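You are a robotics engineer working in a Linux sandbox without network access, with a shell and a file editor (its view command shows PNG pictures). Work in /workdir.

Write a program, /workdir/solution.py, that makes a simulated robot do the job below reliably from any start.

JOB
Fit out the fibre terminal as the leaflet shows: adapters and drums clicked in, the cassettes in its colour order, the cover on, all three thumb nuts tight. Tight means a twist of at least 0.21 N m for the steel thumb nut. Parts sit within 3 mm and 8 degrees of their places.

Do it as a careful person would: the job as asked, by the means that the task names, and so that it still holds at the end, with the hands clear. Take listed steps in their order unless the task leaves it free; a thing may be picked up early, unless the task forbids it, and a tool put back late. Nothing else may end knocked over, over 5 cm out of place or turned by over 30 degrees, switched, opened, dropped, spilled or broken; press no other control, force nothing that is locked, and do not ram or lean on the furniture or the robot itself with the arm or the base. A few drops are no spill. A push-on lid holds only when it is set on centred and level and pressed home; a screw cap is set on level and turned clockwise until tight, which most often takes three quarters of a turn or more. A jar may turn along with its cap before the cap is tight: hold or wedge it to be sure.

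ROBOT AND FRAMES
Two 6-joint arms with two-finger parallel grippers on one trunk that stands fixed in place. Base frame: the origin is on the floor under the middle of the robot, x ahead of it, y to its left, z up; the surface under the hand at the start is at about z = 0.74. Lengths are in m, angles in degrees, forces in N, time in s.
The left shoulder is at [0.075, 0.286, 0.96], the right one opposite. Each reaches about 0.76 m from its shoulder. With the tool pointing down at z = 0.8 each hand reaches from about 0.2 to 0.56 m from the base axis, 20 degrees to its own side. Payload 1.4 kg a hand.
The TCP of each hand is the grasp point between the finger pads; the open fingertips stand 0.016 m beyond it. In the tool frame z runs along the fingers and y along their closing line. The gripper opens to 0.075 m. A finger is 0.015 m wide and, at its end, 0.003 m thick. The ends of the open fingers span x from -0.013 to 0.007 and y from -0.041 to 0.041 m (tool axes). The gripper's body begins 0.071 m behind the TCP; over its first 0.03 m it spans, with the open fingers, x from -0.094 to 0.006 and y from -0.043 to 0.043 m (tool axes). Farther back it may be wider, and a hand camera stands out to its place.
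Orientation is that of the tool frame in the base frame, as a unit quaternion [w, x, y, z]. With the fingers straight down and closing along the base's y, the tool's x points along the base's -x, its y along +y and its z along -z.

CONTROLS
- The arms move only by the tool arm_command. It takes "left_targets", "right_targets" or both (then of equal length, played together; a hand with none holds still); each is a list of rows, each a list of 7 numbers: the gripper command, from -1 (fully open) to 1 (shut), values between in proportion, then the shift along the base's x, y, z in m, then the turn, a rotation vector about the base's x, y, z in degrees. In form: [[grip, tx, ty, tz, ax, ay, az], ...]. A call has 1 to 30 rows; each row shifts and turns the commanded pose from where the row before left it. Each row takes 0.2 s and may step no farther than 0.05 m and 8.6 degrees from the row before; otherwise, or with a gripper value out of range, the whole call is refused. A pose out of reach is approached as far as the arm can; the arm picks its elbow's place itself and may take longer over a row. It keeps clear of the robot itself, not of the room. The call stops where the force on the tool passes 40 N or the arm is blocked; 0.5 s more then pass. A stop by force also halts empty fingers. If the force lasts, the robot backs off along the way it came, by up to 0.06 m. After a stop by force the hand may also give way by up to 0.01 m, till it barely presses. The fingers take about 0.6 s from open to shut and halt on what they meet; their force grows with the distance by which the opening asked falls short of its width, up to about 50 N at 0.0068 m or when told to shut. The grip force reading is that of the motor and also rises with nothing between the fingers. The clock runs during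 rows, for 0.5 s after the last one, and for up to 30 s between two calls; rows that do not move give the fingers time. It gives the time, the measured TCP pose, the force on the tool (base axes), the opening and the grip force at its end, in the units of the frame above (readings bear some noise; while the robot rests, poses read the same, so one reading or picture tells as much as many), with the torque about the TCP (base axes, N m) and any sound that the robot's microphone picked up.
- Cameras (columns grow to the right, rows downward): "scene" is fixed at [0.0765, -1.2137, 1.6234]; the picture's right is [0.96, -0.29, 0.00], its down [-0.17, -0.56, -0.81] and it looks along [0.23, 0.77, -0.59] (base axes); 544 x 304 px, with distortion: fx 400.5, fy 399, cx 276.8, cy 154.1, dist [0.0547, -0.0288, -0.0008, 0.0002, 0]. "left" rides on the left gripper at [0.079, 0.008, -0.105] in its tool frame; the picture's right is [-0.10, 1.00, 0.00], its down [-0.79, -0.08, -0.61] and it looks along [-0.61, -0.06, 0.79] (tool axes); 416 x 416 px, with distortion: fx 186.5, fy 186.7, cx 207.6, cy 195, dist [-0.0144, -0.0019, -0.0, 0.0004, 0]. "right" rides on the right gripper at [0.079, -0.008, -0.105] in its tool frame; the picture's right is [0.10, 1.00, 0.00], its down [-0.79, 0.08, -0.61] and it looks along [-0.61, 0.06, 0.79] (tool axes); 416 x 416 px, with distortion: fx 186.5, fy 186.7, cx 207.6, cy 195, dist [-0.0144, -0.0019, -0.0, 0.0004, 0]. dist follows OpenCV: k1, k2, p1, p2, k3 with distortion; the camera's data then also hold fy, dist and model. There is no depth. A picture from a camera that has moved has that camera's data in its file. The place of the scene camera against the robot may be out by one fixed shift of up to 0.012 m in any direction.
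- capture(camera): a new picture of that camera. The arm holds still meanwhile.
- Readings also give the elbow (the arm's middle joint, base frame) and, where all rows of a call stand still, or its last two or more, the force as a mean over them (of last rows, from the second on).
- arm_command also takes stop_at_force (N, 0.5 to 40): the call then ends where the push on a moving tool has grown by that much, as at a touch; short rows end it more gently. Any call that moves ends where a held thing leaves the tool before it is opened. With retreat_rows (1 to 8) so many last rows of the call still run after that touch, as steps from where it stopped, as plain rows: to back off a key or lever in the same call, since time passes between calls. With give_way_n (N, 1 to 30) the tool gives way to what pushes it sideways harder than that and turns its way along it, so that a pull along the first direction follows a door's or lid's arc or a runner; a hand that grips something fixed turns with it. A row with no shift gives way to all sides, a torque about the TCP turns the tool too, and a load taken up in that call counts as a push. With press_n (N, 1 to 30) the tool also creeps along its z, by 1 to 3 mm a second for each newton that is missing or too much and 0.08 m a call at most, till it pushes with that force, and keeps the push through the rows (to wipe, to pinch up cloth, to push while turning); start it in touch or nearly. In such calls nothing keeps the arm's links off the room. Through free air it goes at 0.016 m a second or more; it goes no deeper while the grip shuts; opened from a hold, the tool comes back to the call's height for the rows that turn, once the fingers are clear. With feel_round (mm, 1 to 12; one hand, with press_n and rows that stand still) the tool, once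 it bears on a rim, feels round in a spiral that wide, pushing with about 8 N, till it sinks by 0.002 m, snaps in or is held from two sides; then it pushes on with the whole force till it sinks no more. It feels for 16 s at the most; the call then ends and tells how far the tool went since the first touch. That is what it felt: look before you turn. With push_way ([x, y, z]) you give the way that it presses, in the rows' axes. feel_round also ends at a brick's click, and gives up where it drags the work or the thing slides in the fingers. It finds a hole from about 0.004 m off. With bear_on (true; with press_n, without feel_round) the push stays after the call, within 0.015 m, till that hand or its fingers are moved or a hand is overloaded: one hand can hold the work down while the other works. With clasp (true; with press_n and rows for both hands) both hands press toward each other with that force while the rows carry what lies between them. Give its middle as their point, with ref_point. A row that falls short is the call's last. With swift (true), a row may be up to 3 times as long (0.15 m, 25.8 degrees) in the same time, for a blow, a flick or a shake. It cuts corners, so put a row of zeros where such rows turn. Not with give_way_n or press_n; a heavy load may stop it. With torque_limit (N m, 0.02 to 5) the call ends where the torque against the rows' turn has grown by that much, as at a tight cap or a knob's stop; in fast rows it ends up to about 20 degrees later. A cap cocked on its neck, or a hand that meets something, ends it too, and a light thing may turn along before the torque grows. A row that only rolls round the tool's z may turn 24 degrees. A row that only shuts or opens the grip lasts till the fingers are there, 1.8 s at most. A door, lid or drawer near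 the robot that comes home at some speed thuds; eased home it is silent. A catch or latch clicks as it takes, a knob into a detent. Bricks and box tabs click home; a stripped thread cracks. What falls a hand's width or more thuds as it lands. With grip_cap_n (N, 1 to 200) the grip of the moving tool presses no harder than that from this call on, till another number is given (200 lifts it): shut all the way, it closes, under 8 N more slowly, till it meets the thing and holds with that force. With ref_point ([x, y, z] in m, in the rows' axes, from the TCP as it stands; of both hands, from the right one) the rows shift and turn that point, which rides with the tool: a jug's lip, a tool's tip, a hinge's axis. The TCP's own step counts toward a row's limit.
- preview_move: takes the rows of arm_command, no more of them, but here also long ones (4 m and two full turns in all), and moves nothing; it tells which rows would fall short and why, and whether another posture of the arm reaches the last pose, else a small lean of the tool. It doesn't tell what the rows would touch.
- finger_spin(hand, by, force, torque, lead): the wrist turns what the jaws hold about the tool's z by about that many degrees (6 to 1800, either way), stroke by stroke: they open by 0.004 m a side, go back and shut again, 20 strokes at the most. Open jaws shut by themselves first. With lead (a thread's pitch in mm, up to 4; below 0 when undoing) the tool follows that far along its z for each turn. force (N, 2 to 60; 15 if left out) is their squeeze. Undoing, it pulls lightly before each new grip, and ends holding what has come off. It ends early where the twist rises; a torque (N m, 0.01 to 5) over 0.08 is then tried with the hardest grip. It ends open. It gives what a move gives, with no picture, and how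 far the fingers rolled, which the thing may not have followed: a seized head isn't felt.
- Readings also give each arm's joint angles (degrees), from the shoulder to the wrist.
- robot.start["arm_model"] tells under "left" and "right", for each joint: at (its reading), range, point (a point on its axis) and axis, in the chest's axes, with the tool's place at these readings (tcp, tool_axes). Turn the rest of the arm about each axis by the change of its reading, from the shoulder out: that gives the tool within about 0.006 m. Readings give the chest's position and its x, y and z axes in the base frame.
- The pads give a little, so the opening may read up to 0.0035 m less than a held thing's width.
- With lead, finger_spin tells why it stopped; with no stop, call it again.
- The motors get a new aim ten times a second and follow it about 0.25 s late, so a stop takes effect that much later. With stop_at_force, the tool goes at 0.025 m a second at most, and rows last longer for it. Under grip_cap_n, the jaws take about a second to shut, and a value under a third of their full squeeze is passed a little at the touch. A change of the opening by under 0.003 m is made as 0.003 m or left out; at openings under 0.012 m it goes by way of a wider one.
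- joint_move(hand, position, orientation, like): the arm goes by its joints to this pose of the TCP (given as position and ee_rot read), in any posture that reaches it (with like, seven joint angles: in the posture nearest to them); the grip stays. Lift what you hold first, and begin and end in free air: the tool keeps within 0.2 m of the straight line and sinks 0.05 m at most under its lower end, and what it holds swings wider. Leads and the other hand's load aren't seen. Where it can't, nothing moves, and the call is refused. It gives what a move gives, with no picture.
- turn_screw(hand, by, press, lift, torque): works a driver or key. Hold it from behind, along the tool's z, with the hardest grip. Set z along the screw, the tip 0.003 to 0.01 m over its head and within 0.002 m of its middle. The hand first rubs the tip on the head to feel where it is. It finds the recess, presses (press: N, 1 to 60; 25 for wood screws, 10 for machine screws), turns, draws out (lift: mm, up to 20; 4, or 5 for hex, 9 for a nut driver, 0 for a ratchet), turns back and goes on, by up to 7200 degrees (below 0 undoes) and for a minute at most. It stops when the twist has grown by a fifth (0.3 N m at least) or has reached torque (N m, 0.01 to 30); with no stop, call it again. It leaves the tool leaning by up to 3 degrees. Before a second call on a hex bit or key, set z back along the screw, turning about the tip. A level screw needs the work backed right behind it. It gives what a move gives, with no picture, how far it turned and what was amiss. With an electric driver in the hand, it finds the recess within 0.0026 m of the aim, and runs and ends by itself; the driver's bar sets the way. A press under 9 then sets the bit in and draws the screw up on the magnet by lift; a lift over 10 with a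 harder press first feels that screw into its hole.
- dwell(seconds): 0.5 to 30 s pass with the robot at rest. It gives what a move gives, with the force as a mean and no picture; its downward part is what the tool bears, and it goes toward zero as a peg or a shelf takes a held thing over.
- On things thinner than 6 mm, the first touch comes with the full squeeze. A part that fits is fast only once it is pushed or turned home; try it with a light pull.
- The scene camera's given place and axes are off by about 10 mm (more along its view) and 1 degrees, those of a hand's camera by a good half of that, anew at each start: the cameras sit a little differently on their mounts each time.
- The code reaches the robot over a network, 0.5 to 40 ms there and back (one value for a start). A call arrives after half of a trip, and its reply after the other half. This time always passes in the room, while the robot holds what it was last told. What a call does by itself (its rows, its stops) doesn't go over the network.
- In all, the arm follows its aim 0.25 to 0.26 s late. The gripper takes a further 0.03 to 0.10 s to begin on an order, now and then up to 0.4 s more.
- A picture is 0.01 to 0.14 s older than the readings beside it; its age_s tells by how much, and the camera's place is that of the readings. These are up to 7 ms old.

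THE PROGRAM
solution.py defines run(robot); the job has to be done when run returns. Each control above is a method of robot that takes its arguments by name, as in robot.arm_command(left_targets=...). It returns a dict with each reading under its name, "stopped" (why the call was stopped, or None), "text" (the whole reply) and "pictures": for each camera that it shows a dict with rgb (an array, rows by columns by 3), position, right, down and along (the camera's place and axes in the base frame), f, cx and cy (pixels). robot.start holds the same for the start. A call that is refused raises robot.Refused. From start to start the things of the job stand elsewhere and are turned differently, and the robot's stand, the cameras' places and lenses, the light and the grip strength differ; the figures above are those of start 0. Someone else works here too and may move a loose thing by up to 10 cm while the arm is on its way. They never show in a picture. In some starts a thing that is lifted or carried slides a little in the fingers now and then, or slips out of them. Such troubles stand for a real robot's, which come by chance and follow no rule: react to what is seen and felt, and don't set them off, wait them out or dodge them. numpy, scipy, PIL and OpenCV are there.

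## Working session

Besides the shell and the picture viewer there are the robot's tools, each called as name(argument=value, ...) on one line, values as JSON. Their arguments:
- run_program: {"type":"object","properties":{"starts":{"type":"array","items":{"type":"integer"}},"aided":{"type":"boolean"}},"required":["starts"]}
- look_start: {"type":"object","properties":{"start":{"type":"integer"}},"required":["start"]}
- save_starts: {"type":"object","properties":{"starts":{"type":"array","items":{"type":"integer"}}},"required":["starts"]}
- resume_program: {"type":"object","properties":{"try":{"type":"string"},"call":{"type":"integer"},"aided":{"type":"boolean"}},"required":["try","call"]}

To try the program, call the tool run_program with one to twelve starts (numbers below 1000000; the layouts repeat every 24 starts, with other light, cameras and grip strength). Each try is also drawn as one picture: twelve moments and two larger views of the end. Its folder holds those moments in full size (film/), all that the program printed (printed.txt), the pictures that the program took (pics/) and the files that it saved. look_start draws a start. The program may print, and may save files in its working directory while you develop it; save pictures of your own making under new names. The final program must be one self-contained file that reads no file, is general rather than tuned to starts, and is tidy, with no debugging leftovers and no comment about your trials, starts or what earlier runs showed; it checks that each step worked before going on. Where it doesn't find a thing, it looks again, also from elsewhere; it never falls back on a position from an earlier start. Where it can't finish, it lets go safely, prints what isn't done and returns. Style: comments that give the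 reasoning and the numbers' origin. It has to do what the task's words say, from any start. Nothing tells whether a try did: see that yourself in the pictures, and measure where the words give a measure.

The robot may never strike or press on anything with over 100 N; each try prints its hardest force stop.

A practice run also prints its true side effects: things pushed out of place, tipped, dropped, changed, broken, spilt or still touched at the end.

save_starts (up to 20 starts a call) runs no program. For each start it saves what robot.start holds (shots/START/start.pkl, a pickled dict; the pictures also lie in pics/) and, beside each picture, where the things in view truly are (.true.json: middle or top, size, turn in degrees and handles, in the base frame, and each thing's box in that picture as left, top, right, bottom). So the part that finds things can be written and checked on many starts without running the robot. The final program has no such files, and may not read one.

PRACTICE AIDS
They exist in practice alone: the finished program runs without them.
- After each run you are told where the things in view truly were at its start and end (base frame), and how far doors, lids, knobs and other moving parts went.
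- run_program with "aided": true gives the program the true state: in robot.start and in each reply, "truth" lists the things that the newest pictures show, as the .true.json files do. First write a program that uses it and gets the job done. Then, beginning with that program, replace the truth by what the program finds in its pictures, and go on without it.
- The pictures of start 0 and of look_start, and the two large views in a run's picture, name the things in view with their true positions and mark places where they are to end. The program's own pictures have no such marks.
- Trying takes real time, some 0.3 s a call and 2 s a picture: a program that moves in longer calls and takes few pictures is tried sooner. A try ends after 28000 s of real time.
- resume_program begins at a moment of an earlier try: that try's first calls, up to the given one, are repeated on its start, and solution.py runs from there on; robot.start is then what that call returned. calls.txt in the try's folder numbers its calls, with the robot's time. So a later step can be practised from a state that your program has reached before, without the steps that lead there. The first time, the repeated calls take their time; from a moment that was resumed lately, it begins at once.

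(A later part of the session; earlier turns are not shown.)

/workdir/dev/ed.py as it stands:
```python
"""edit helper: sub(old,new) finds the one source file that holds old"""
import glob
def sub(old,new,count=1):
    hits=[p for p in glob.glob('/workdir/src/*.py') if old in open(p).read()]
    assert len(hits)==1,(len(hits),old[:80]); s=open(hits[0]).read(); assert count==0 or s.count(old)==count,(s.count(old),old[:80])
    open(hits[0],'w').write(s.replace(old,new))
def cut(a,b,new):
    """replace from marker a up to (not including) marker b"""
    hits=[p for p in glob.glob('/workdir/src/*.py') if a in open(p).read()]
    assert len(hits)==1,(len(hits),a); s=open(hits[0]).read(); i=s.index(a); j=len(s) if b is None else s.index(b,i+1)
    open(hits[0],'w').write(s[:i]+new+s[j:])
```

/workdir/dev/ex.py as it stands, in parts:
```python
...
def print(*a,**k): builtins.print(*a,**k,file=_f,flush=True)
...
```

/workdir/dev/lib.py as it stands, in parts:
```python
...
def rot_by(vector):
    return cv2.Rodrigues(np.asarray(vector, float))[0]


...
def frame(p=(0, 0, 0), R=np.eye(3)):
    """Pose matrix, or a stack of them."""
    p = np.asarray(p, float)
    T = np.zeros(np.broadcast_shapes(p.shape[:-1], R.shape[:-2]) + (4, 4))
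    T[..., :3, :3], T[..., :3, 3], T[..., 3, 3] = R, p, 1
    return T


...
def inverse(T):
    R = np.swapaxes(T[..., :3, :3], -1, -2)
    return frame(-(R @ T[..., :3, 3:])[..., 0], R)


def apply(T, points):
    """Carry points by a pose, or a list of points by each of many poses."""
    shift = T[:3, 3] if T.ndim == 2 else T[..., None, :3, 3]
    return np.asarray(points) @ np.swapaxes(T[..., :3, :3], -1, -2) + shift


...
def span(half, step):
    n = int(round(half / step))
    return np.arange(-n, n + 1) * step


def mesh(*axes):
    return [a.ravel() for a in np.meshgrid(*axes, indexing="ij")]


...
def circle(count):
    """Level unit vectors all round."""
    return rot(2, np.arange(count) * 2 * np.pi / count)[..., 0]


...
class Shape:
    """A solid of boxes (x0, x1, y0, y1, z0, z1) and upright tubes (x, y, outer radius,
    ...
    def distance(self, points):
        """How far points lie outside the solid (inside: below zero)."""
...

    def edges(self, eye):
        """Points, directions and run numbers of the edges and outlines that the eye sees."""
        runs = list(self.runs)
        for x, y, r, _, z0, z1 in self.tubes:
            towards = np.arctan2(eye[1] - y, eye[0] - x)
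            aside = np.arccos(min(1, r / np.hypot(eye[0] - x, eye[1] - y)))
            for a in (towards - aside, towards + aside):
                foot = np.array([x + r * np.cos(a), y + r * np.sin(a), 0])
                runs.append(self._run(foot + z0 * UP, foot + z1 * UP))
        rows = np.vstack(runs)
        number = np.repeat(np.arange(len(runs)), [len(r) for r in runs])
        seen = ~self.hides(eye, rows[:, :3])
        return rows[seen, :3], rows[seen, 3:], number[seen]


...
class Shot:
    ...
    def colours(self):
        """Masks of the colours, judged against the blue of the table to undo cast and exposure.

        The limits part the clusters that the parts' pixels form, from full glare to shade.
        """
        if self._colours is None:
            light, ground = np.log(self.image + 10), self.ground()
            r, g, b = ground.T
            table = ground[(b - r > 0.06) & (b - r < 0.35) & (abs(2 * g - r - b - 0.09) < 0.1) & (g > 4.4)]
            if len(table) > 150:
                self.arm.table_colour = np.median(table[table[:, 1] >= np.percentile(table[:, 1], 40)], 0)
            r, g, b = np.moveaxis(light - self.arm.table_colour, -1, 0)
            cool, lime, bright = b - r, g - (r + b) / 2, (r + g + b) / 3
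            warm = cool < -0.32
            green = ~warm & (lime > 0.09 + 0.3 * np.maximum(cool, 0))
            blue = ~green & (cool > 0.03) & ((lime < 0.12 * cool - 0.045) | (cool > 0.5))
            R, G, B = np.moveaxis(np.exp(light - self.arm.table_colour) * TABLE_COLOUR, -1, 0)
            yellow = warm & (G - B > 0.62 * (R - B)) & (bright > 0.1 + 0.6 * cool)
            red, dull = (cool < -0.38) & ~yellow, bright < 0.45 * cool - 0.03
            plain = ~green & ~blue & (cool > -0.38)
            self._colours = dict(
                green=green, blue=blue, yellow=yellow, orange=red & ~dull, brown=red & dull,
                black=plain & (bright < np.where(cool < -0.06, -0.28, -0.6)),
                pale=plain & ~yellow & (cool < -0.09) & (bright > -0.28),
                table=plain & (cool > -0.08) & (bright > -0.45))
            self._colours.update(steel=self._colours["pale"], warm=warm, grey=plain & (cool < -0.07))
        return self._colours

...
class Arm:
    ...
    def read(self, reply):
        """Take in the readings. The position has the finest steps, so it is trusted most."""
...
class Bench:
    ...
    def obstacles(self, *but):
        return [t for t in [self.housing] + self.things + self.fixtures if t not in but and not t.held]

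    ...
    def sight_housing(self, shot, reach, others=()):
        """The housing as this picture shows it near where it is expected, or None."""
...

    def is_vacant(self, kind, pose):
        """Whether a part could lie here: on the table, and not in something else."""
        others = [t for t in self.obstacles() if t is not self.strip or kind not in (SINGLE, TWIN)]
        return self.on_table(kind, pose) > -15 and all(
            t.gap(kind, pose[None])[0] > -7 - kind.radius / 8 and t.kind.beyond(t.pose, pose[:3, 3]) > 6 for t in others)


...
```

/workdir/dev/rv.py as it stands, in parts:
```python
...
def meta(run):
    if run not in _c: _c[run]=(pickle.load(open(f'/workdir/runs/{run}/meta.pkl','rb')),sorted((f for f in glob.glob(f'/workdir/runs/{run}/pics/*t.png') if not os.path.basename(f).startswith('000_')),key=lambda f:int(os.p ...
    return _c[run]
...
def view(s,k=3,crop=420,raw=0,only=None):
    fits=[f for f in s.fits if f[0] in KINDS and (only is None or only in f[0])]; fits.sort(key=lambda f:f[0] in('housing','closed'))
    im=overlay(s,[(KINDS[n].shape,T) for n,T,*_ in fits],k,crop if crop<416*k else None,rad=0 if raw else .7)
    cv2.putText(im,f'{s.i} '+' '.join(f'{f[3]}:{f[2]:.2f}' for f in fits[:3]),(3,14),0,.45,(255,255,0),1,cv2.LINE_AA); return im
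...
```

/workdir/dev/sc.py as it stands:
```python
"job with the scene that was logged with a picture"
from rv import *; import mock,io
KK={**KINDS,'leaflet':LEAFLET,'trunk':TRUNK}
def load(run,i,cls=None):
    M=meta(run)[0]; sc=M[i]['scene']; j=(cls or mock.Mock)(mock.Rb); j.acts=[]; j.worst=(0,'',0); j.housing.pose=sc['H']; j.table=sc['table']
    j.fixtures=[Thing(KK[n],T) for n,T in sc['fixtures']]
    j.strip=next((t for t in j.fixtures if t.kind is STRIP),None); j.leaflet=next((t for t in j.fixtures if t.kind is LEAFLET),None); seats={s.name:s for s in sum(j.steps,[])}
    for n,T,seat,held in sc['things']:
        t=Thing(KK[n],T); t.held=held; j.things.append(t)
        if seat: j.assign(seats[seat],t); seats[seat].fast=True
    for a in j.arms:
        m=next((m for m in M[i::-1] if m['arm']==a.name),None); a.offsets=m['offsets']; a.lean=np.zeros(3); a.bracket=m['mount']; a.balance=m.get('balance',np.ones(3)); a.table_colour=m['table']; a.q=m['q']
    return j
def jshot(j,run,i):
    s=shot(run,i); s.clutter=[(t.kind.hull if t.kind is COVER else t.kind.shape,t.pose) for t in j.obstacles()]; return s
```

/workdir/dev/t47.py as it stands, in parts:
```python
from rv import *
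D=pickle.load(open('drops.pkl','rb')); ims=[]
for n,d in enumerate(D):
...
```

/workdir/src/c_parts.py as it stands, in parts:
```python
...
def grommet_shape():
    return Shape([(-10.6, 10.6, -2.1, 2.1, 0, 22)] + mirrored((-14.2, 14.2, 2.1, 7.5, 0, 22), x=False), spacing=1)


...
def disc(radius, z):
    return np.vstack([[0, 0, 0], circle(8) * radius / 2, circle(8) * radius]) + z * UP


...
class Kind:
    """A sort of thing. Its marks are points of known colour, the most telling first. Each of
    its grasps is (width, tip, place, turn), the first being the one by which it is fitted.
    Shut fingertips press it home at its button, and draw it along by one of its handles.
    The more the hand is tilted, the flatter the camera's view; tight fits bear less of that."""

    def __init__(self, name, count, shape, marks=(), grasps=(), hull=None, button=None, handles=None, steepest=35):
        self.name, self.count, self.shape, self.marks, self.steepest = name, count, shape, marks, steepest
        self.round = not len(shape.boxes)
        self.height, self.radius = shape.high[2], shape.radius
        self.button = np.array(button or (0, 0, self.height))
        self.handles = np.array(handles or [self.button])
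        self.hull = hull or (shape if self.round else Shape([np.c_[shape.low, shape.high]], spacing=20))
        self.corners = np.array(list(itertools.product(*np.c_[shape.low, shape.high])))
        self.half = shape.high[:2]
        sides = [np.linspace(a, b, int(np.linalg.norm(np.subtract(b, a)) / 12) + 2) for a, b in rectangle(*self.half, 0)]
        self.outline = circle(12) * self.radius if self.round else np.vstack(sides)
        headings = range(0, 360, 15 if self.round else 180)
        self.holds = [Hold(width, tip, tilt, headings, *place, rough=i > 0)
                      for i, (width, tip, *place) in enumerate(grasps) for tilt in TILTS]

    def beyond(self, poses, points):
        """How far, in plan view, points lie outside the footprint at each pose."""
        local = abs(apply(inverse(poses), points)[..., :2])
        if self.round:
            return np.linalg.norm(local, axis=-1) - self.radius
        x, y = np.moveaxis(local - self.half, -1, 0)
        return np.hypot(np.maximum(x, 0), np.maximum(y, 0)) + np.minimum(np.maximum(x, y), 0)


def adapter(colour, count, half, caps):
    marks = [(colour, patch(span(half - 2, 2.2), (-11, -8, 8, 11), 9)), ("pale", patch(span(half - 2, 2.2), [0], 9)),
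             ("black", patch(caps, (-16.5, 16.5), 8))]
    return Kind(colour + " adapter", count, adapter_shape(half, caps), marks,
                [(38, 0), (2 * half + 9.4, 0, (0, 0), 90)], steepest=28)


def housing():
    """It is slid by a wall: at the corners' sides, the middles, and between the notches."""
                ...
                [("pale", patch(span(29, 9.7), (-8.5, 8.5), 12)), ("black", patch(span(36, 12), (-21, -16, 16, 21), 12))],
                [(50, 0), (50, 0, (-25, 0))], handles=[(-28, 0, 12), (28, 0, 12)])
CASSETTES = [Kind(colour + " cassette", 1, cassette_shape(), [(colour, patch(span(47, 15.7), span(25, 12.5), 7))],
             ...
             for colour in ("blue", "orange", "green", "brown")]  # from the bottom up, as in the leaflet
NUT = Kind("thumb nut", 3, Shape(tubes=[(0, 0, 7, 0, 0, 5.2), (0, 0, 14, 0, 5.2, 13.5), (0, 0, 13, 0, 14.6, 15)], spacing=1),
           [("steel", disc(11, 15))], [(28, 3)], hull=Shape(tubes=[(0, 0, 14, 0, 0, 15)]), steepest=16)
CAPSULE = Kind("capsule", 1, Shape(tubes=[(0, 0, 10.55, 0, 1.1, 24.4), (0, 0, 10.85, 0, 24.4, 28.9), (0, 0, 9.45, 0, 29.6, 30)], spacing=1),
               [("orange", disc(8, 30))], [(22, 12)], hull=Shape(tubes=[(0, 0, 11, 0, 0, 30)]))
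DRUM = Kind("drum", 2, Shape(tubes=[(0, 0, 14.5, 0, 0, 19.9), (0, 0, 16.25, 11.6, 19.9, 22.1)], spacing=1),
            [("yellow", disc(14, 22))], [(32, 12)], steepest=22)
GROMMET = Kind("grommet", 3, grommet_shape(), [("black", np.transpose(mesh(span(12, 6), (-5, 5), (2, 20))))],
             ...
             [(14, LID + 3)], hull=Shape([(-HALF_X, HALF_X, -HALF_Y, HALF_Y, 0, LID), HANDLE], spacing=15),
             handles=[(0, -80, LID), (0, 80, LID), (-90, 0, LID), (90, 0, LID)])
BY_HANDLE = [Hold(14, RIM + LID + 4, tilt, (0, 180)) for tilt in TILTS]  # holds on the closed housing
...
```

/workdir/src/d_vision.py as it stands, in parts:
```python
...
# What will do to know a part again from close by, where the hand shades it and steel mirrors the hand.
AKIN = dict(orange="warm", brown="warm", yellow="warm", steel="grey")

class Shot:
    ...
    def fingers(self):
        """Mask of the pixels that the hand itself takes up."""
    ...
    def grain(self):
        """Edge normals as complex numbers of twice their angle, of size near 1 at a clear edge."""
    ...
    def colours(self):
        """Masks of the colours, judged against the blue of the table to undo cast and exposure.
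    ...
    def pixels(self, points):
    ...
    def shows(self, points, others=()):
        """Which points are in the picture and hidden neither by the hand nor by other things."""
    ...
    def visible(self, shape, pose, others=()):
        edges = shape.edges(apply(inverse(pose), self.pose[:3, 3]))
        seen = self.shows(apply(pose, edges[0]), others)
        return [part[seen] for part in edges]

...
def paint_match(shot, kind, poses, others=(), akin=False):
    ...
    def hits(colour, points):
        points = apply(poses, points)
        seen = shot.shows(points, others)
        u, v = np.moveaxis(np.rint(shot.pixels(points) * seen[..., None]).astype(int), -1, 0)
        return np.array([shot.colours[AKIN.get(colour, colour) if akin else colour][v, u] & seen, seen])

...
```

View /workdir/v/a.png

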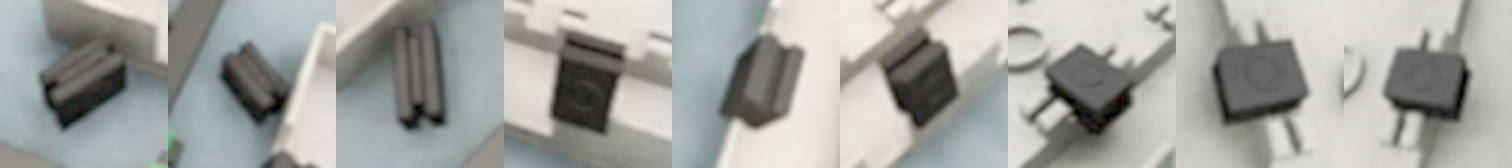

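```bash
cd /workdir/dev; export OMP_NUM_THREADS=1; cat > /tmp/e.py <<'E'
from ed import *
# ---- shapes: undersides and coats
sub("Shape([(-10.6, 10.6, -2.1, 2.1, 0, 22)]","Shape([(-10.6, 10.6, -2.1, 2.1, 3, 22)]")
sub("Shape(tubes=[(0, 0, 7, 0, 0, 5.2),","Shape(tubes=[(0, 0, 7, 2.8, 0, 5.2),")
sub("""Shape(tubes=[(0, 0, 14.5, 0, 0, 19.9), (0, 0, 16.25, 11.6, 19.9, 22.1)], spacing=1),
            [("yellow", disc(14, 22))], [(32, 12)], steepest=22)""",
"""Shape(tubes=[(0, 0, 14.5, 5, 0, 16), (0, 0, 14.5, 0, 16, 19.9), (0, 0, 16.25, 11.6, 19.9, 22.1)], spacing=1),
            [("yellow", disc(14, 22))], [(32, 12)], steepest=22)""")
sub("""    def edges(self, eye):
""","""    def surface(self):
        \"\"\"Points just under the surface, some ten to a side, and the normals there.\"\"\"
        step = np.prod(self.high - self.low) ** (1 / 3) / 10
        points = np.transpose(mesh(*[np.arange(a - step / 2, b + step, step) for a, b in zip(self.low, self.high)]))
        points = points[abs(self.distance(points)) < 0.51 * step]
        normals = np.transpose([self.distance(points + e) - self.distance(points - e) for e in 0.1 * np.eye(3)])
        normals /= np.linalg.norm(normals, axis=1, keepdims=True) + 1e-9
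        return points - normals * (self.distance(points)[:, None] + 0.5), normals

    def edges(self, eye):
""")
sub('''    The more the hand is tilted, the flatter the camera's view; tight fits bear less of that."""

    def __init__(self, name, count, shape, marks=(), grasps=(), hull=None, button=None, handles=None, steepest=35):
        self.name, self.count, self.shape, self.marks, self.steepest = name, count, shape, marks, steepest
''','''    The more the hand is tilted, the flatter the camera's view; tight fits bear less of that.
    Its coat gives the colour at any point of its surface, if that is not all of the first mark's."""

    def __init__(self, name, count, shape, marks=(), grasps=(), hull=None, button=None, handles=None,
                 steepest=35, coat=None):
        self.name, self.count, self.shape, self.marks, self.steepest = name, count, shape, marks, steepest
        self.coat = coat or (lambda *point: marks[0][0] if marks else "pale")
''')
sub('''    def beyond(self, poses, points):
''','''    @functools.cached_property
    def skin(self):
        """Points of the surface, the normals there, and their colours."""
        points, normals = self.shape.surface()
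        return points, normals, np.array([self.coat(*point) for point in points])

    @functools.cached_property
    def middle(self):
        return (self.skin[0].min(0) + self.skin[0].max(0)) / 2

    def beyond(self, poses, points):
''')
sub("""[(38, 0), (2 * half + 9.4, 0, (0, 0), 90)], steepest=28)""",
"""[(38, 0), (2 * half + 9.4, 0, (0, 0), 90)], steepest=28,
                coat=lambda x, y, z: "black" if abs(y) > 13.7 else "pale" if abs(y) < 4.25 and z > 8 else colour)""")
sub("""handles=[(-28, 0, 12), (28, 0, 12)])""","""handles=[(-28, 0, 12), (28, 0, 12)],
                coat=lambda x, y, z: "pale" if abs(x) < 32 and abs(y) < 10.9 and z > 11 else "black")""")
sub("""[(22, 12)], hull=Shape(tubes=[(0, 0, 11, 0, 0, 30)]))""","""[(22, 12)], hull=Shape(tubes=[(0, 0, 11, 0, 0, 30)]),
               coat=lambda x, y, z: "orange" if z > 24.4 else "pale")""")
sub("""(-90, 0, LID), (90, 0, LID)])""","""(-90, 0, LID), (90, 0, LID)], coat=lambda *point: "pale")""")
sub('''steel="grey")''','''steel="grey", pale="grey")''')
sub('''shot.colours[AKIN.get(colour, colour) if akin else colour]''','''shot.colours[AKIN.get(colour, colour) if akin and colour != "pale" else colour]''')
open('/workdir/src/d_vision.py','a').write('''

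# ------------------------------------------------------------ fallen parts

class Clues:
    """What a picture shows of a part that may lie any way up, once the known things are discounted."""

    def __init__(self, shot, kind, known):
        self.shot, self.kind, self.known = shot, kind, known
        self.points, self.normals, colours = kind.skin
        names, self.coats = np.unique([AKIN.get(colour, colour) for colour in colours], return_inverse=True)
        paint = np.array([shot.colours[name] & ~shot.fingers for name in names], np.float32)
        lines, taken = np.zeros((2, *shot.fingers.shape), np.uint8)
        for thing in known:
            outline = np.zeros_like(taken)
            corners = np.clip(shot.pixels(apply(thing.pose, thing.kind.corners)), -2000, 2000)
            cv2.fillConvexPoly(outline, cv2.convexHull(corners.astype(np.int32)), 1)
            if not thing.seat and thing.kind not in (HOUSING, COVER):  # its place is less well known
                outline = cv2.dilate(outline, np.ones((9, 9)))
            paint[np.isin(names, [AKIN.get(colour, colour) for colour in set(thing.kind.skin[2])])] *= 1 - outline
            if thing.kind in (HOUSING, COVER):
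                u, v = shot.pixels(apply(thing.pose, shot.visible(thing.kind.shape, thing.pose)[0])).round().astype(int).T
                lines[v, u] = 1
            else:
                taken |= outline
        self.paint = paint - [~shot.colours[name] & ~shot.fingers for name in names]
        self.grain = shot.grain * (1 - 0.7 * cv2.dilate(lines, np.ones((3, 3))))
        odd = abs(shot.grain) * (1 - cv2.dilate(lines | taken, np.ones((5, 5))))
        own = cv2.dilate(np.any([shot.colours[name] for name in names], 0).astype(np.uint8), np.ones((3, 3)))
        self.hint = (odd * own + paint.max(0)).astype(np.float32)

    def votes(self, points):
        """How much each point looks like the part's middle, and whether it is in view."""
        shot, size = self.shot, np.prod(np.ptp(self.points, axis=0)) ** (1 / 3)
        blur = size / 3 * shot.focal[0] / np.linalg.norm(points - shot.pose[:3, 3], axis=1).min()
        blobs = cv2.GaussianBlur(self.hint, (0, 0), blur) - 0.5 * cv2.GaussianBlur(self.hint, (0, 0), 3 * blur)
        seen = shot.shows(points)
        u, v = np.rint(shot.pixels(points) * seen[:, None]).astype(int).T
        return np.sqrt(np.maximum(blobs[v, u], 0)) * seen, seen

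    def rate(self, pose, reach):
        """How well the part's edges and colours agree with the picture within reach (mm) of
        this pose, across the line of sight, and the place of its middle where they do best."""
        shot, middle = self.shot, apply(pose, self.kind.middle)
        sight = middle - shot.pose[:3, 3]
        ways = np.linalg.svd(sight[None])[2][1:]
        shifts = np.transpose(mesh(*[span(reach, reach / 5)] * 2)) @ ways
        moves = shot.pixels(middle + shifts) - shot.pixels(middle)

        def at(uv):
            return np.rint(np.clip(uv + moves[:, None], 0, shot.size - 1)).astype(int).T[::-1]

        points, ways, _ = self.kind.shape.edges(apply(inverse(pose), shot.pose[:3, 3]))
        thinned = slice(None, None, len(points) // 90 + 1)
        uv, normal, scale = shot.normals(pose, points[thinned], ways[thinned])
        edges = ((scale * (normal[:, 0] - 1j * normal[:, 1]) ** 2) @ self.grain[tuple(at(uv))]).real / scale.sum()
        # On average a body turns a quarter of its surface to the eye.
        facing = -self.normals @ pose[:3, :3].T @ sight / np.linalg.norm(sight)
        front = facing > 0.15
        paint = facing[front] @ self.paint[(self.coats[front, None], *at(shot.pixels(apply(pose, self.points[front]))))]
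        scores = edges + 0.35 * np.minimum(4 * paint / len(facing), 1.5)
        return scores.max(), middle + shifts[scores.argmax()]


def crossing(clues, points):
    """The point nearest to the lines of sight through these, one in each picture."""
    ways = np.array([point - clue.shot.pose[:3, 3] for clue, point in zip(clues, points)])
    across = 1.002 * np.eye(3) - ways[:, :, None] * ways[:, None] / (ways ** 2).sum(1)[:, None, None]
    return np.linalg.solve(across.sum(0), np.einsum("nij,nj->i", across, points))


def best_lie(clues, middle, attitudes, reach=6.0, keep=10):
    """The score and the pose of a part near a point, by improving on the best of these attitudes."""
    kind, chance = clues[0].kind, np.random.default_rng(0)

    def rated(R, middle, reach):
        scores, places = zip(*[clue.rate(frame(middle - R @ kind.middle, R), reach) for clue in clues])
        return np.mean(scores), R, crossing(clues, places)

    results = [rated(R, middle, reach) for R in attitudes]
    for turn, count in ((8, keep), (5, keep // 2), (3, keep // 4), (2, 1)):
        results = sorted(results, key=lambda result: -result[0])[:max(count, 1)]
        for i, (_, R, middle) in enumerate(results):
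            results[i] = rated(R, middle, 4)
            for step in chance.normal(0, turn * DEG, (12, 3)):
                results[i] = max(results[i], rated(rot_by(step) @ results[i][1], middle, 4), key=lambda result: result[0])
    score, R, middle = results[0]
    return score, frame(middle - R @ kind.middle, R)


def all_attitudes(kind):
    """Attitudes 22.5 degrees apart; those that the part's symmetry makes alike come once."""
    attitudes = []
    for lean in np.arange(9) * 22.5 * DEG:
        count = 1 if kind.round else max(1, 2 * round(4 * np.sin(lean)))
        yaws = [0] if kind.round and abs(np.sin(lean)) < 0.1 else np.arange(16) * 22.5 * DEG
        attitudes += [rot(2, yaw) @ rot(1, lean) @ rot(2, i * np.pi / count) for yaw in yaws for i in range(count)]
    return attitudes
''')
sub('''    def is_vacant(self, kind, pose):
''','''    def clues(self, shots, kind, but=None):
        """Pictures in which the housing shows are first brought into agreement with its known place."""
        for shot in shots:
            pose = self.sight_housing(shot, 15) if shot.shows(self.housing.pose[None, :3, 3])[0] else None
            if pose is not None:
                shot.pose, shot.tool = self.housing.pose @ inverse(pose) @ [shot.pose, shot.tool]
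        return [Clues(shot, kind, self.obstacles(but)) for shot in shots]

    def suspects(self, clues, place, reach):
        """Points within reach of a place where a fallen part may be, the likeliest first."""
        points = np.transpose(mesh(span(reach, 4), span(reach, 4), (8, 16, 26, 38, 52, 68, 84))) + place * [1, 1, 0]
        over_housing = HOUSING.beyond(self.housing.pose, points) < 10
        points = points[((points[:, 2] < 20) | over_housing) & (points[:, :2] > self.table[0]).all(1)
                        & (points[:, :2] < self.table[1]).all(1) & (LEAFLET.beyond(self.leaflet.pose, points) > -20)]
        votes, views = np.sum([clue.votes(points) for clue in clues], 0)
        scores, found = votes / (views + 0.5) - points[:, 2] / 1500, []
        while len(found) < 4 and scores.max() > 0.2:
            found.append(points[scores.argmax()])
            DEV('suspect', found[-1], scores.max())  #dbg
            scores[np.linalg.norm((points - found[-1]) * [1, 1, 0.4], axis=1) < 8 + clues[0].kind.radius] = 0
        return found

    def is_vacant(self, kind, pose):
''')
E
PYTHONPATH=. python /tmp/e.py; ../build; cat > t52.py <<'E'
"hunt on the drop data set"
from sc import *; import time
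DEV.f=io.StringIO(); D=pickle.load(open('drops.pkl','rb')); ims=[]; out={}
for n in [int(a) for a in sys.argv[2:]]:
    d=D[n]; t0=time.time(); j=load(d['run'],d['i'],Job); k=KK[d['kind']]; S=[jshot(j,d['run'],d['i']+i) for i in range(3)]
    M=meta(d['run'])[0][d['i']]; H=next((t for t in M['truth'] if 'housing' in t['name']),None)
    c=None if d['c'] is None else d['c']+(M['scene']['H'][:3,3]-np.multiply(H['centre'],1e3))*[1,1,0]
    C=j.clues(S,k); P=j.suspects(C,d['place'],150)
    if not P: print(n,k.name,'no suspects'); continue
    rank=-1 if c is None else next((i for i,p in enumerate(P) if np.hypot(*(p-c)[:2])<k.radius),-2)
    sc,T=best_lie(C,P[max(rank,0)],all_attitudes(k)); m=apply(T,k.middle); out[n]=(sc,T)
    print(n,k.name[:9],'rank',rank,f'score {sc:.2f} tilt {np.degrees(np.arccos(T[2,2])):.0f}/{d["tilt"]}',m[2].round() if c is None else (m-c).round(),f'{time.time()-t0:.0f}s',flush=True)
    row=[]
    for s in S[:2]:
        w=int(4.5*k.radius*186/np.linalg.norm(m-s.pose[:3,3])); uv=s.pixels(m); z=130/w
        im=cv2.resize(cv2.getRectSubPix(s.rgb,(w,w),tuple(map(float,uv))),(130,130),interpolation=cv2.INTER_CUBIC)
        if s is S[0]:
            for p in (s.pixels(apply(T,s.visible(k.shape,T)[0]))-uv)*z+65: cv2.circle(im,tuple((p*8).astype(int)),3,(255,0,0),-1,cv2.LINE_AA,3)
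        row.append(im[::-1,::-1])
    im=np.hstack(row).copy(); cv2.putText(im,f"{n} t{np.degrees(np.arccos(T[2,2])):.0f} {sc:.2f}",(2,12),0,.45,(255,0,255),1,cv2.LINE_AA); ims.append(im)
pickle.dump((ims,out),open(f'/tmp/h{sys.argv[1]}.pkl','wb'))
E
cat > t53.py <<'E'
import pickle,numpy as np,cv2
ims=sum((pickle.load(open(f'/tmp/h{i}.pkl','rb'))[0] for i in 'ab'),[]); ims+=[0*ims[0]]*(-len(ims)%6)
cv2.imwrite('/workdir/v/a.png',np.vstack([np.hstack(ims[i:i+6]) for i in range(0,len(ims),6)])[...,::-1])
E
(python t52.py a 6 9 13 27 37 47 3 5 15 29 51 54 > o1.txt 2>&1 &) ; python t52.py b 18 32 49 39 46 48 0 23 21 22 2 8 > o2.txt 2>&1; sleep 20; cat o1.txt o2.txt
```

```text
6 blue adap rank 0 score 0.86 tilt 179/180 [ 1.  1. -1.] 8s
9 green ada rank 2 score 0.97 tilt 175/180 [ 3.  3. -3.] 10s
13 blue adap rank 1 score 0.63 tilt 172/31 [-0.  1. -2.] 9s
27 green ada rank 0 score 0.54 tilt 172/14 [ 1. -1.  1.] 10s
37 green ada rank 1 score 0.69 tilt 116/116 [ 0. -1. -1.] 10s
47 green ada rank 0 score 0.57 tilt 95/90 [ 1.  1. -1.] 8s
3 grommet rank 0 score 0.89 tilt 93/90 [ 5.  0. -3.] 11s
5 grommet rank 0 score 1.00 tilt 87/180 [ 2.  4. -7.] 13s
15 grommet rank 0 score 1.00 tilt 97/90 [ 7. -3. -1.] 10s
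18 capsule rank -2 score 0.63 tilt 21/180 [16. 27. -7.] 4s
32 capsule rank -2 score 0.61 tilt 37/58 [48. 62.  4.] 4s
49 capsule rank -2 score 0.65 tilt 38/90 [13. 64.  1.] 3s
39 capsule rank -2 score 0.40 tilt 48/180 [ 14. 182.  -1.] 3s
46 drum rank 0 score 1.03 tilt 84/84 [ 1. -1. -2.] 4s
48 drum rank 0 score 1.15 tilt 179/180 [ 0. -1. -2.] 4s
0 green cas rank 0 score 1.26 tilt 128/127 [-1.  1. -1.] 16s
23 blue cass rank 0 score 1.15 tilt 164/14 [ 4. -1. -1.] 19s
21 splitter rank 0 score 0.51 tilt 84/0 [ 11. -24. -12.] 10s
22 cover rank 0 score 0.58 tilt 105/17 [-108.   16.  -51.] 6s
2 thumb nut rank -1 score 0.45 tilt 112/None 21.0 5s
8 thumb nut rank -1 score 0.45 tilt 34/None 10.0 4s
```

```bash
cd /workdir/dev; sleep 5; cat o1.txt | tail -3; python t53.py
```

```text
15 grommet rank 0 score 1.00 tilt 97/90 [ 7. -3. -1.] 10s
29 grommet rank 0 score 0.88 tilt 94/90 [6. 5. 1.] 12s
51 grommet rank 0 score 1.00 tilt 89/90 [ 1.  2. -0.] 11sTraceback (most recent call last):
  File "/workdir/dev/t53.py", line 2, in <module>
    ims=sum((pickle.load(open(f'/tmp/h{i}.pkl','rb'))[0] for i in 'ab'),[]); ims+=[0*ims[0]]*(-len(ims)%6)
  File "/workdir/dev/t53.py", line 2, in <genexpr>
    ims=sum((pickle.load(open(f'/tmp/h{i}.pkl','rb'))[0] for i in 'ab'),[]); ims+=[0*ims[0]]*(-len(ims)%6)
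                         ~~~~^^^^^^^^^^^^^^^^^^^^^^^
FileNotFoundError: [Errno 2] No such file or directory: '/tmp/ha.pkl'
```

View /workdir/v/a.png

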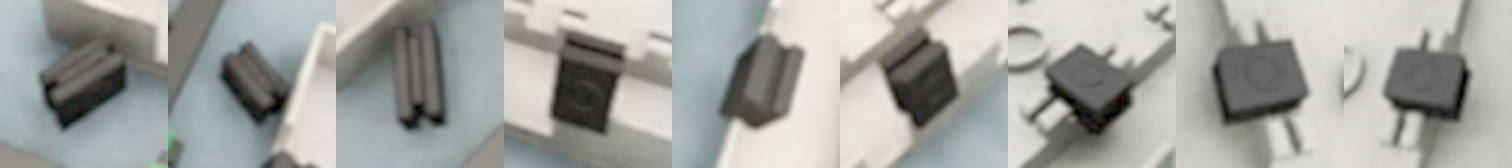

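```bash
cd /workdir/dev; sleep 5; python t53.py
```

```text
(no output)
```

View /workdir/v/a.png

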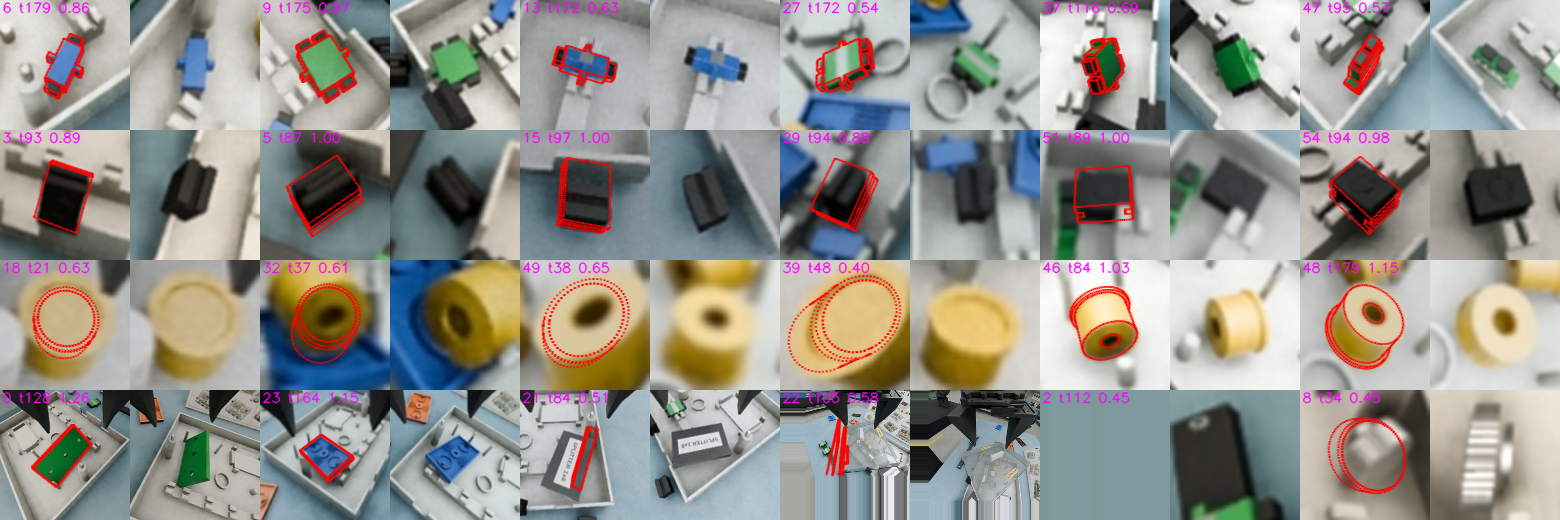

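```bash
cd /workdir/dev; export OMP_NUM_THREADS=1; cat > /tmp/e.py <<'E'
from ed import *
sub('''else "pale" if abs(y) < 4.25 and z > 8 else colour)''','''else "plain" if abs(y) < 4.25 and z > 8 else colour)''')
sub('''warm=warm, grey=plain & (cool < -0.07))''','''warm=warm, plain=plain, grey=plain & (cool < -0.07))''')
sub('''(-90, 0, LID), (90, 0, LID)], coat=lambda *point: "pale")''','''(-90, 0, LID), (90, 0, LID)])''')
sub('''        paint = np.array([shot.colours[name] & ~shot.fingers for name in names], np.float32)
''','''        self.paint = np.array([np.where(shot.colours[name], 1.0, -1.0) * ~shot.fingers for name in names])
        fresh = (self.paint > 0) & (names != "plain")[:, None, None]
''')
sub('''            paint[np.isin(names, [AKIN.get(colour, colour) for colour in set(thing.kind.skin[2])])] *= 1 - outline
''','''            fresh[np.isin(names, [AKIN.get(colour, colour) for colour in set(thing.kind.skin[2])])] &= outline == 0
''')
sub('''        self.paint = paint - [~shot.colours[name] & ~shot.fingers for name in names]
''','''        self.fresh = fresh.any(0)
''')
sub('''        own = cv2.dilate(np.any([shot.colours[name] for name in names], 0).astype(np.uint8), np.ones((3, 3)))
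        self.hint = (odd * own + paint.max(0)).astype(np.float32)
''','''        own = cv2.dilate((self.paint[names != "plain"] > 0).any(0).astype(np.uint8), np.ones((3, 3)))
        self.hint = (odd * own + self.fresh).astype(np.float32)
        self.size = np.prod(np.ptp(self.points, axis=0)) ** (1 / 3)
''')
sub('''        shot, size = self.shot, np.prod(np.ptp(self.points, axis=0)) ** (1 / 3)
        blur = size / 3''','''        shot = self.shot
        blur = self.size / 3''')
cut('''        points, ways, _ = self.kind.shape.edges(apply(inverse(pose), shot.pose[:3, 3]))
        thinned''','''        return scores.max(), middle''','''        # Edges count by the pixels that they take up, so that more of them explain more.
        points, ways, _ = self.kind.shape.edges(apply(inverse(pose), shot.pose[:3, 3]))
        uv, normal, _ = shot.normals(pose, points, ways)
        pixel = np.linalg.norm(sight) / shot.focal[0]
        once = np.unique(np.rint(uv * min(1, 2 * pixel) / 2) @ [1, 1j], return_index=True)[1]
        edges = ((normal[once, 0] - 1j * normal[once, 1]) ** 2 @ self.grain[tuple(at(uv[once]))]).real
        edges /= np.sqrt(len(once) * 6 * self.kind.radius / max(1, 2 * pixel))
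        # Its own colours should fill its outline, and not spill over it.
        facing = -self.normals @ pose[:3, :3].T @ sight / np.linalg.norm(sight)
        front = np.flatnonzero(facing > 0.2)[::2]
        inside = facing[front] @ self.paint[(self.coats[front, None], *at(shot.pixels(apply(pose, self.points[front]))))]
        outward = circle(24)[:, :2]
        border = uv[(uv @ outward.T).argmax(0)]
        border = np.vstack([border + 2.5 * outward, (border + np.roll(border, 1, 0)) / 2 + 2.5 * outward])
        scores = edges + 0.3 * inside / facing[front].sum() - 0.4 * self.fresh[tuple(at(border))].mean(0)
''')
E
PYTHONPATH=. python /tmp/e.py; ../build; sed -i 's/sc,T=best_lie(C,P\[max(rank,0)\]/sc,T=best_lie(C,c+3 if rank==-2 else P[max(rank,0)]/' t52.py
cat > h2 <<'E'
#!/bin/bash
export OMP_NUM_THREADS=1; python t52.py a $1 > o1.txt 2>&1 & python t52.py b $2 > o2.txt 2>&1; wait; cat o1.txt o2.txt; python t53.py
E
chmod +x h2; ./h2 "13 27 36 47 59 3 5 15 29 51 35 44" "18 32 49 39 46 23 21 41 42 2 8 17"
```

```text
13 blue adap rank 0 score 0.70 tilt 28/31 [-0.  0.  2.] 10s
27 green ada rank 0 score 0.95 tilt 15/14 [ 0. -1.  1.] 12s
36 blue adap rank -2 score 0.77 tilt 24/25 [-1. -1. -2.] 9s
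47 green ada rank 0 score 0.87 tilt 92/90 [ 0.  0. -1.] 11s
59 green ada rank 0 score 0.65 tilt 93/90 [ 1.  0. -1.] 11s
3 grommet rank 0 score 1.03 tilt 90/90 [ 2.  1. -3.] 10s
5 grommet rank 0 score 1.04 tilt 114/180 [  2.   3. -10.] 11s
15 grommet rank 0 score 1.05 tilt 88/90 [ 1. -2. -1.] 11s
29 grommet rank 0 score 0.87 tilt 91/90 [ 6.  6. -1.] 12s
51 grommet rank 0 score 0.93 tilt 103/90 [ 1.  2. -5.] 10s
35 grommet rank 0 score 0.83 tilt 27/26 [ 0. -2. -1.] 11s
44 grommet rank 0 score 1.23 tilt 118/66 [-1. -1. -3.] 9s
18 capsule rank -2 score 1.45 tilt 178/180 [-1. -1. -0.] 5s
32 capsule rank -2 score 0.97 tilt 60/58 [-2. -1.  1.] 5s
49 capsule rank -2 score 1.26 tilt 81/90 [ 1. -1. -1.] 5s
39 capsule rank -2 score 1.44 tilt 177/180 [ 2. -1. -2.] 5s
46 drum rank 0 score 1.43 tilt 83/84 [ 1. -1. -1.] 5s
23 blue cass rank 0 score 1.36 tilt 14/14 [ 4. -1. -0.] 19s
21 splitter rank 0 score 0.57 tilt 82/0 [ 14. -24. -14.] 10s
41 splitter rank 1 score 0.52 tilt 74/16 [-16.   6. -30.] 11s
42 blue cass rank 0 score 1.38 tilt 21/22 [ 0. -1. -1.] 21s
2 thumb nut rank -1 score 1.00 tilt 118/None 18.0 6s
8 thumb nut rank -1 score 0.98 tilt 36/None 12.0 5s
17 thumb nut rank -1 score 1.15 tilt 171/None 11.0 5s
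```

View /workdir/v/a.png

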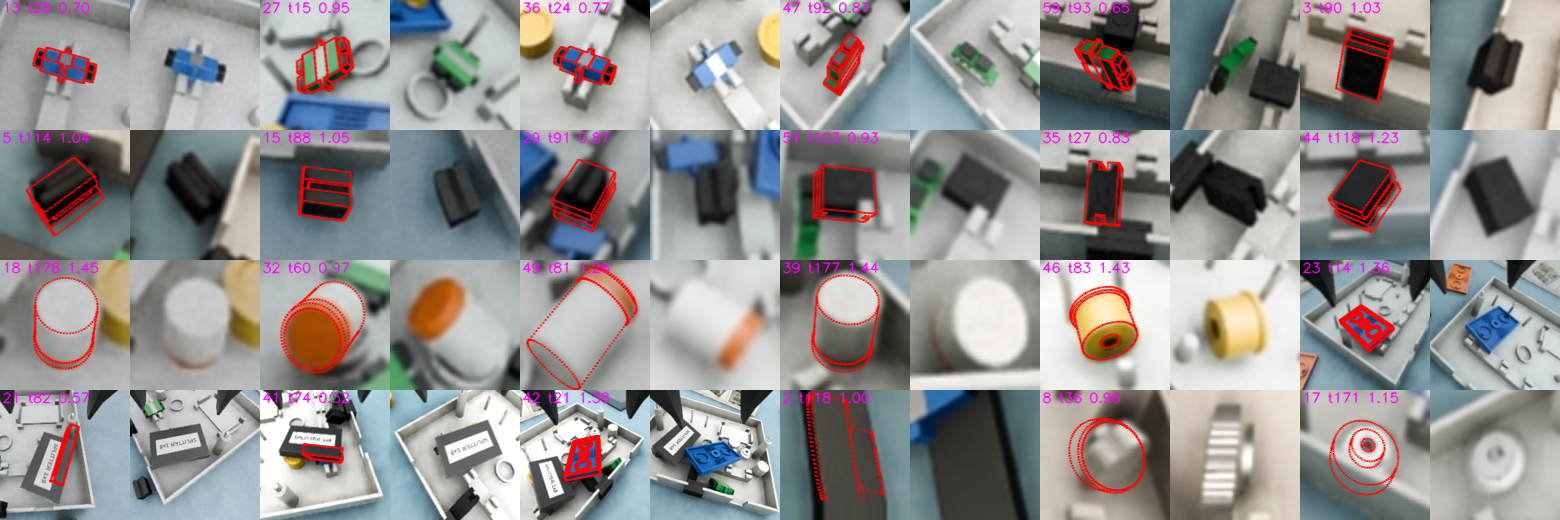

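```bash
cd /workdir/dev; export OMP_NUM_THREADS=1; cat > /tmp/e.py <<'E'
from ed import *
cut('''def best_lie(clues''','''def all_attitudes''','''def best_lie(clues, middle, attitudes, reach, heights):
    """The pose of a part near a point, by improving on the best of these attitudes.
    Its lowest point is between the two heights, and it is likeliest to lie on a face."""
    kind, chance = clues[0].kind, np.random.default_rng(0)
    sight = middle - np.mean([clue.shot.pose[:3, 3] for clue in clues], 0)

    def grounded(R, middle):
        lowest = middle[2] + ((kind.skin[0] - kind.middle) @ R[2]).min() - 0.5
        return middle + sight / sight[2] * (np.clip(lowest, *heights) - lowest)

    def rated(R, middle, reach):
        pose = frame(grounded(R, middle) - R @ kind.middle, R)
        scores, places = zip(*[clue.rate(pose, reach) for clue in clues])
        faces = [R[2, 2], np.hypot(*R[2, :2])] if kind.round else R[2]
        askew = min(np.arccos(min(np.abs(faces).max(), 1)) / DEG, 15)
        return np.mean(scores) - 0.005 * askew, R, grounded(R, crossing(clues, places))

    results = [rated(R, middle, reach) for R in attitudes]
    for turn, reach, count in ((8, 4 + reach / 10, 12), (5, 3, 6), (3, 2.5, 3), (2, 2, 1)):
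        results = sorted(results, key=lambda result: -result[0])[:count]
        for i, (_, R, middle) in enumerate(results):
            results[i] = rated(R, middle, reach)
            for step in chance.normal(0, turn * DEG, (10, 3)):
                _, R, middle = results[i]
                results[i] = max(results[i], rated(rot_by(step) @ R, middle, reach), key=lambda result: result[0])
    _, R, middle = results[0]
    return frame(middle - R @ kind.middle, R)


''')
sub('''        self.hint = (odd * own + self.fresh).astype(np.float32)
''','''        self.hint = (odd * own + self.fresh).astype(np.float32)
        self.screens = [(thing.kind.shape, thing.pose) for thing in known if thing.kind is not COVER]
''')
sub('''        self.shot, self.kind, self.known = shot, kind, known
''','''        self.shot, self.kind = shot, kind
''')
sub('''

def crossing(clues''','''
    def sureness(self, pose):
        """The share of its edges that the picture shows, less what it lacks of its colours."""
        spread = np.repeat([2, 2 * DEG], 3)
        pose, share = self.shot.fit(self.kind.shape, pose, spread, (2, 1.5), self.screens)
        points = apply(pose, self.points)
        front = ((self.shot.pose[:3, 3] - points) * (self.normals @ pose[:3, :3].T)).sum(1) > 0
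        front &= self.shot.shows(points, self.screens)
        u, v = np.rint(self.shot.pixels(points[front])).astype(int).T
        DEV.fit(self.shot, self.kind.name, pose, share, 'lie')  #dbg
        return share - 0.5 * max(0.7 - np.sum(self.paint[self.coats[front], v, u] > 0) / (front.sum() + 1), 0)


def crossing(clues''')
sub('''    def is_vacant(self, kind, pose):
''','''    def lie_at(self, clues, point):
        """How a part lies at a suspected place, and how sure that is; one picture may fail."""
        kind = clues[0].kind
        heights = (FLOOR, 70) if HOUSING.beyond(self.housing.pose, point) < kind.radius / 2 else (0, 4)
        pose = best_lie(clues, point, all_attitudes(kind), max(6, 0.4 * kind.radius), heights)
        DEV('lie', kind.name, DEV.xyw(pose), [round(float(clue.sureness(pose)), 2) for clue in clues])  #dbg
        return pose, np.mean(sorted(clue.sureness(pose) for clue in clues)[1:])

    def is_vacant(self, kind, pose):
''')
E
PYTHONPATH=. python /tmp/e.py; ../build; python - <<'E'
s=open('t52.py').read()
a=s.index("    sc,T=best_lie"); b=s.index("    row=[]")
s=s[:a]+'''    if c is None: R=[j.lie_at(C,p) for p in P]
    else: R=[j.lie_at(C,c+3 if rank==-2 else P[rank])]
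    T,sc=max(R,key=lambda r:r[1]); m=apply(T,k.middle); out[n]=(sc,T)
    print(n,k.name[:9],'rank',rank,np.round([r[1] for r in R],2).tolist(),f'tilt {np.degrees(np.arccos(T[2,2])):.0f}/{d["tilt"]}',m[2].round() if c is None else (m-c).round(),f'{time.time()-t0:.0f}s',flush=True)
'''+s[b:]
open('t52.py','w').write(s)
E
./h2 "13 59 5 29 51 44 21 41 4 20 24 33 56 62 58" "2 7 8 17 19 25 30 38 40 50 53 55 60 32 47"
```

```text
13 blue adap rank 0 [0.75] tilt 179/31 [-1. -0. -2.] 10s
59 green ada rank 0 [0.83] tilt 93/90 [ 1. -0. -0.] 13s
5 grommet rank 0 [0.74] tilt 178/180 [1. 0. 1.] 11s
29 grommet rank 0 [0.51] tilt 91/90 [ 6.  6. -1.] 12s
51 grommet rank 0 [0.58] tilt 106/90 [0. 3. 6.] 10s
44 grommet rank 0 [0.53] tilt 114/66 [-1. -1.  1.] 10s
21 splitter rank 0 [0.96] tilt 1/0 [ 0. -0. -1.] 11s
41 splitter rank 1 [0.96] tilt 17/16 [-2. -1. -1.] 10s
4 drum rank -1 [0.82, 0.82, 0.81, 0.77] tilt 3/None 15.0 15s
20 drum rank -1 [0.68, 0.72, 0.65, 0.73] tilt 5/None 17.0 14s
24 drum rank -1 [0.71, 0.69, 0.62, 0.73] tilt 169/None 22.0 14s
33 drum rank -1 [0.88, 0.85, 0.85, 0.84] tilt 3/None 15.0 13s
56 drum rank -1 [0.76, 0.83, 0.83, 0.46] tilt 82/None 20.0 13s
62 drum rank -1 [0.64, 0.63, 0.62, 0.64] tilt 83/None 20.0 11s
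58 capsule rank 1 [0.69] tilt 90/90 [-1.  2.  0.] 5s
2 thumb nut rank -1 [0.38, 0.28, 0.4, 0.22] tilt 116/None 15.0 15s
7 thumb nut rank -1 [0.22, 0.59, 0.34, 0.42] tilt 32/None 11.0 15s
8 thumb nut rank -1 [0.53, 0.41, 0.49, 0.25] tilt 34/None 13.0 15s
17 thumb nut rank -1 [0.49, 0.29, 0.31, 0.06] tilt 179/None 12.0 13s
19 thumb nut rank -1 [0.51, 0.48, 0.53, 0.46] tilt 177/None 12.0 14s
25 thumb nut rank -1 [0.29, 0.12, 0.27, 0.16] tilt 92/None 18.0 14s
30 thumb nut rank -1 [0.4, 0.45, 0.42, 0.48] tilt 112/None 18.0 13s
38 thumb nut rank -1 [0.16, 0.21, 0.27, -0.03] tilt 135/None 18.0 12s
40 thumb nut rank -1 [0.61, 0.44, 0.48, 0.51] tilt 176/None 12.0 12s
50 thumb nut rank -1 [0.41, 0.33, 0.37, 0.6] tilt 6/None 17.0 13s
53 thumb nut rank -1 [0.43, 0.46, 0.47, 0.51] tilt 15/None 14.0 12s
55 thumb nut rank -1 [0.79, 0.44, 0.73, 0.03] tilt 144/None 17.0 13s
60 thumb nut rank -1 [0.01, 0.49, 0.36, 0.43] tilt 107/None 16.0 13s
32 capsule rank -2 [0.71] tilt 64/58 [-1.  0. -1.] 4s
47 green ada rank 0 [0.79] tilt 89/90 [ 0. -0. -1.] 10s
```

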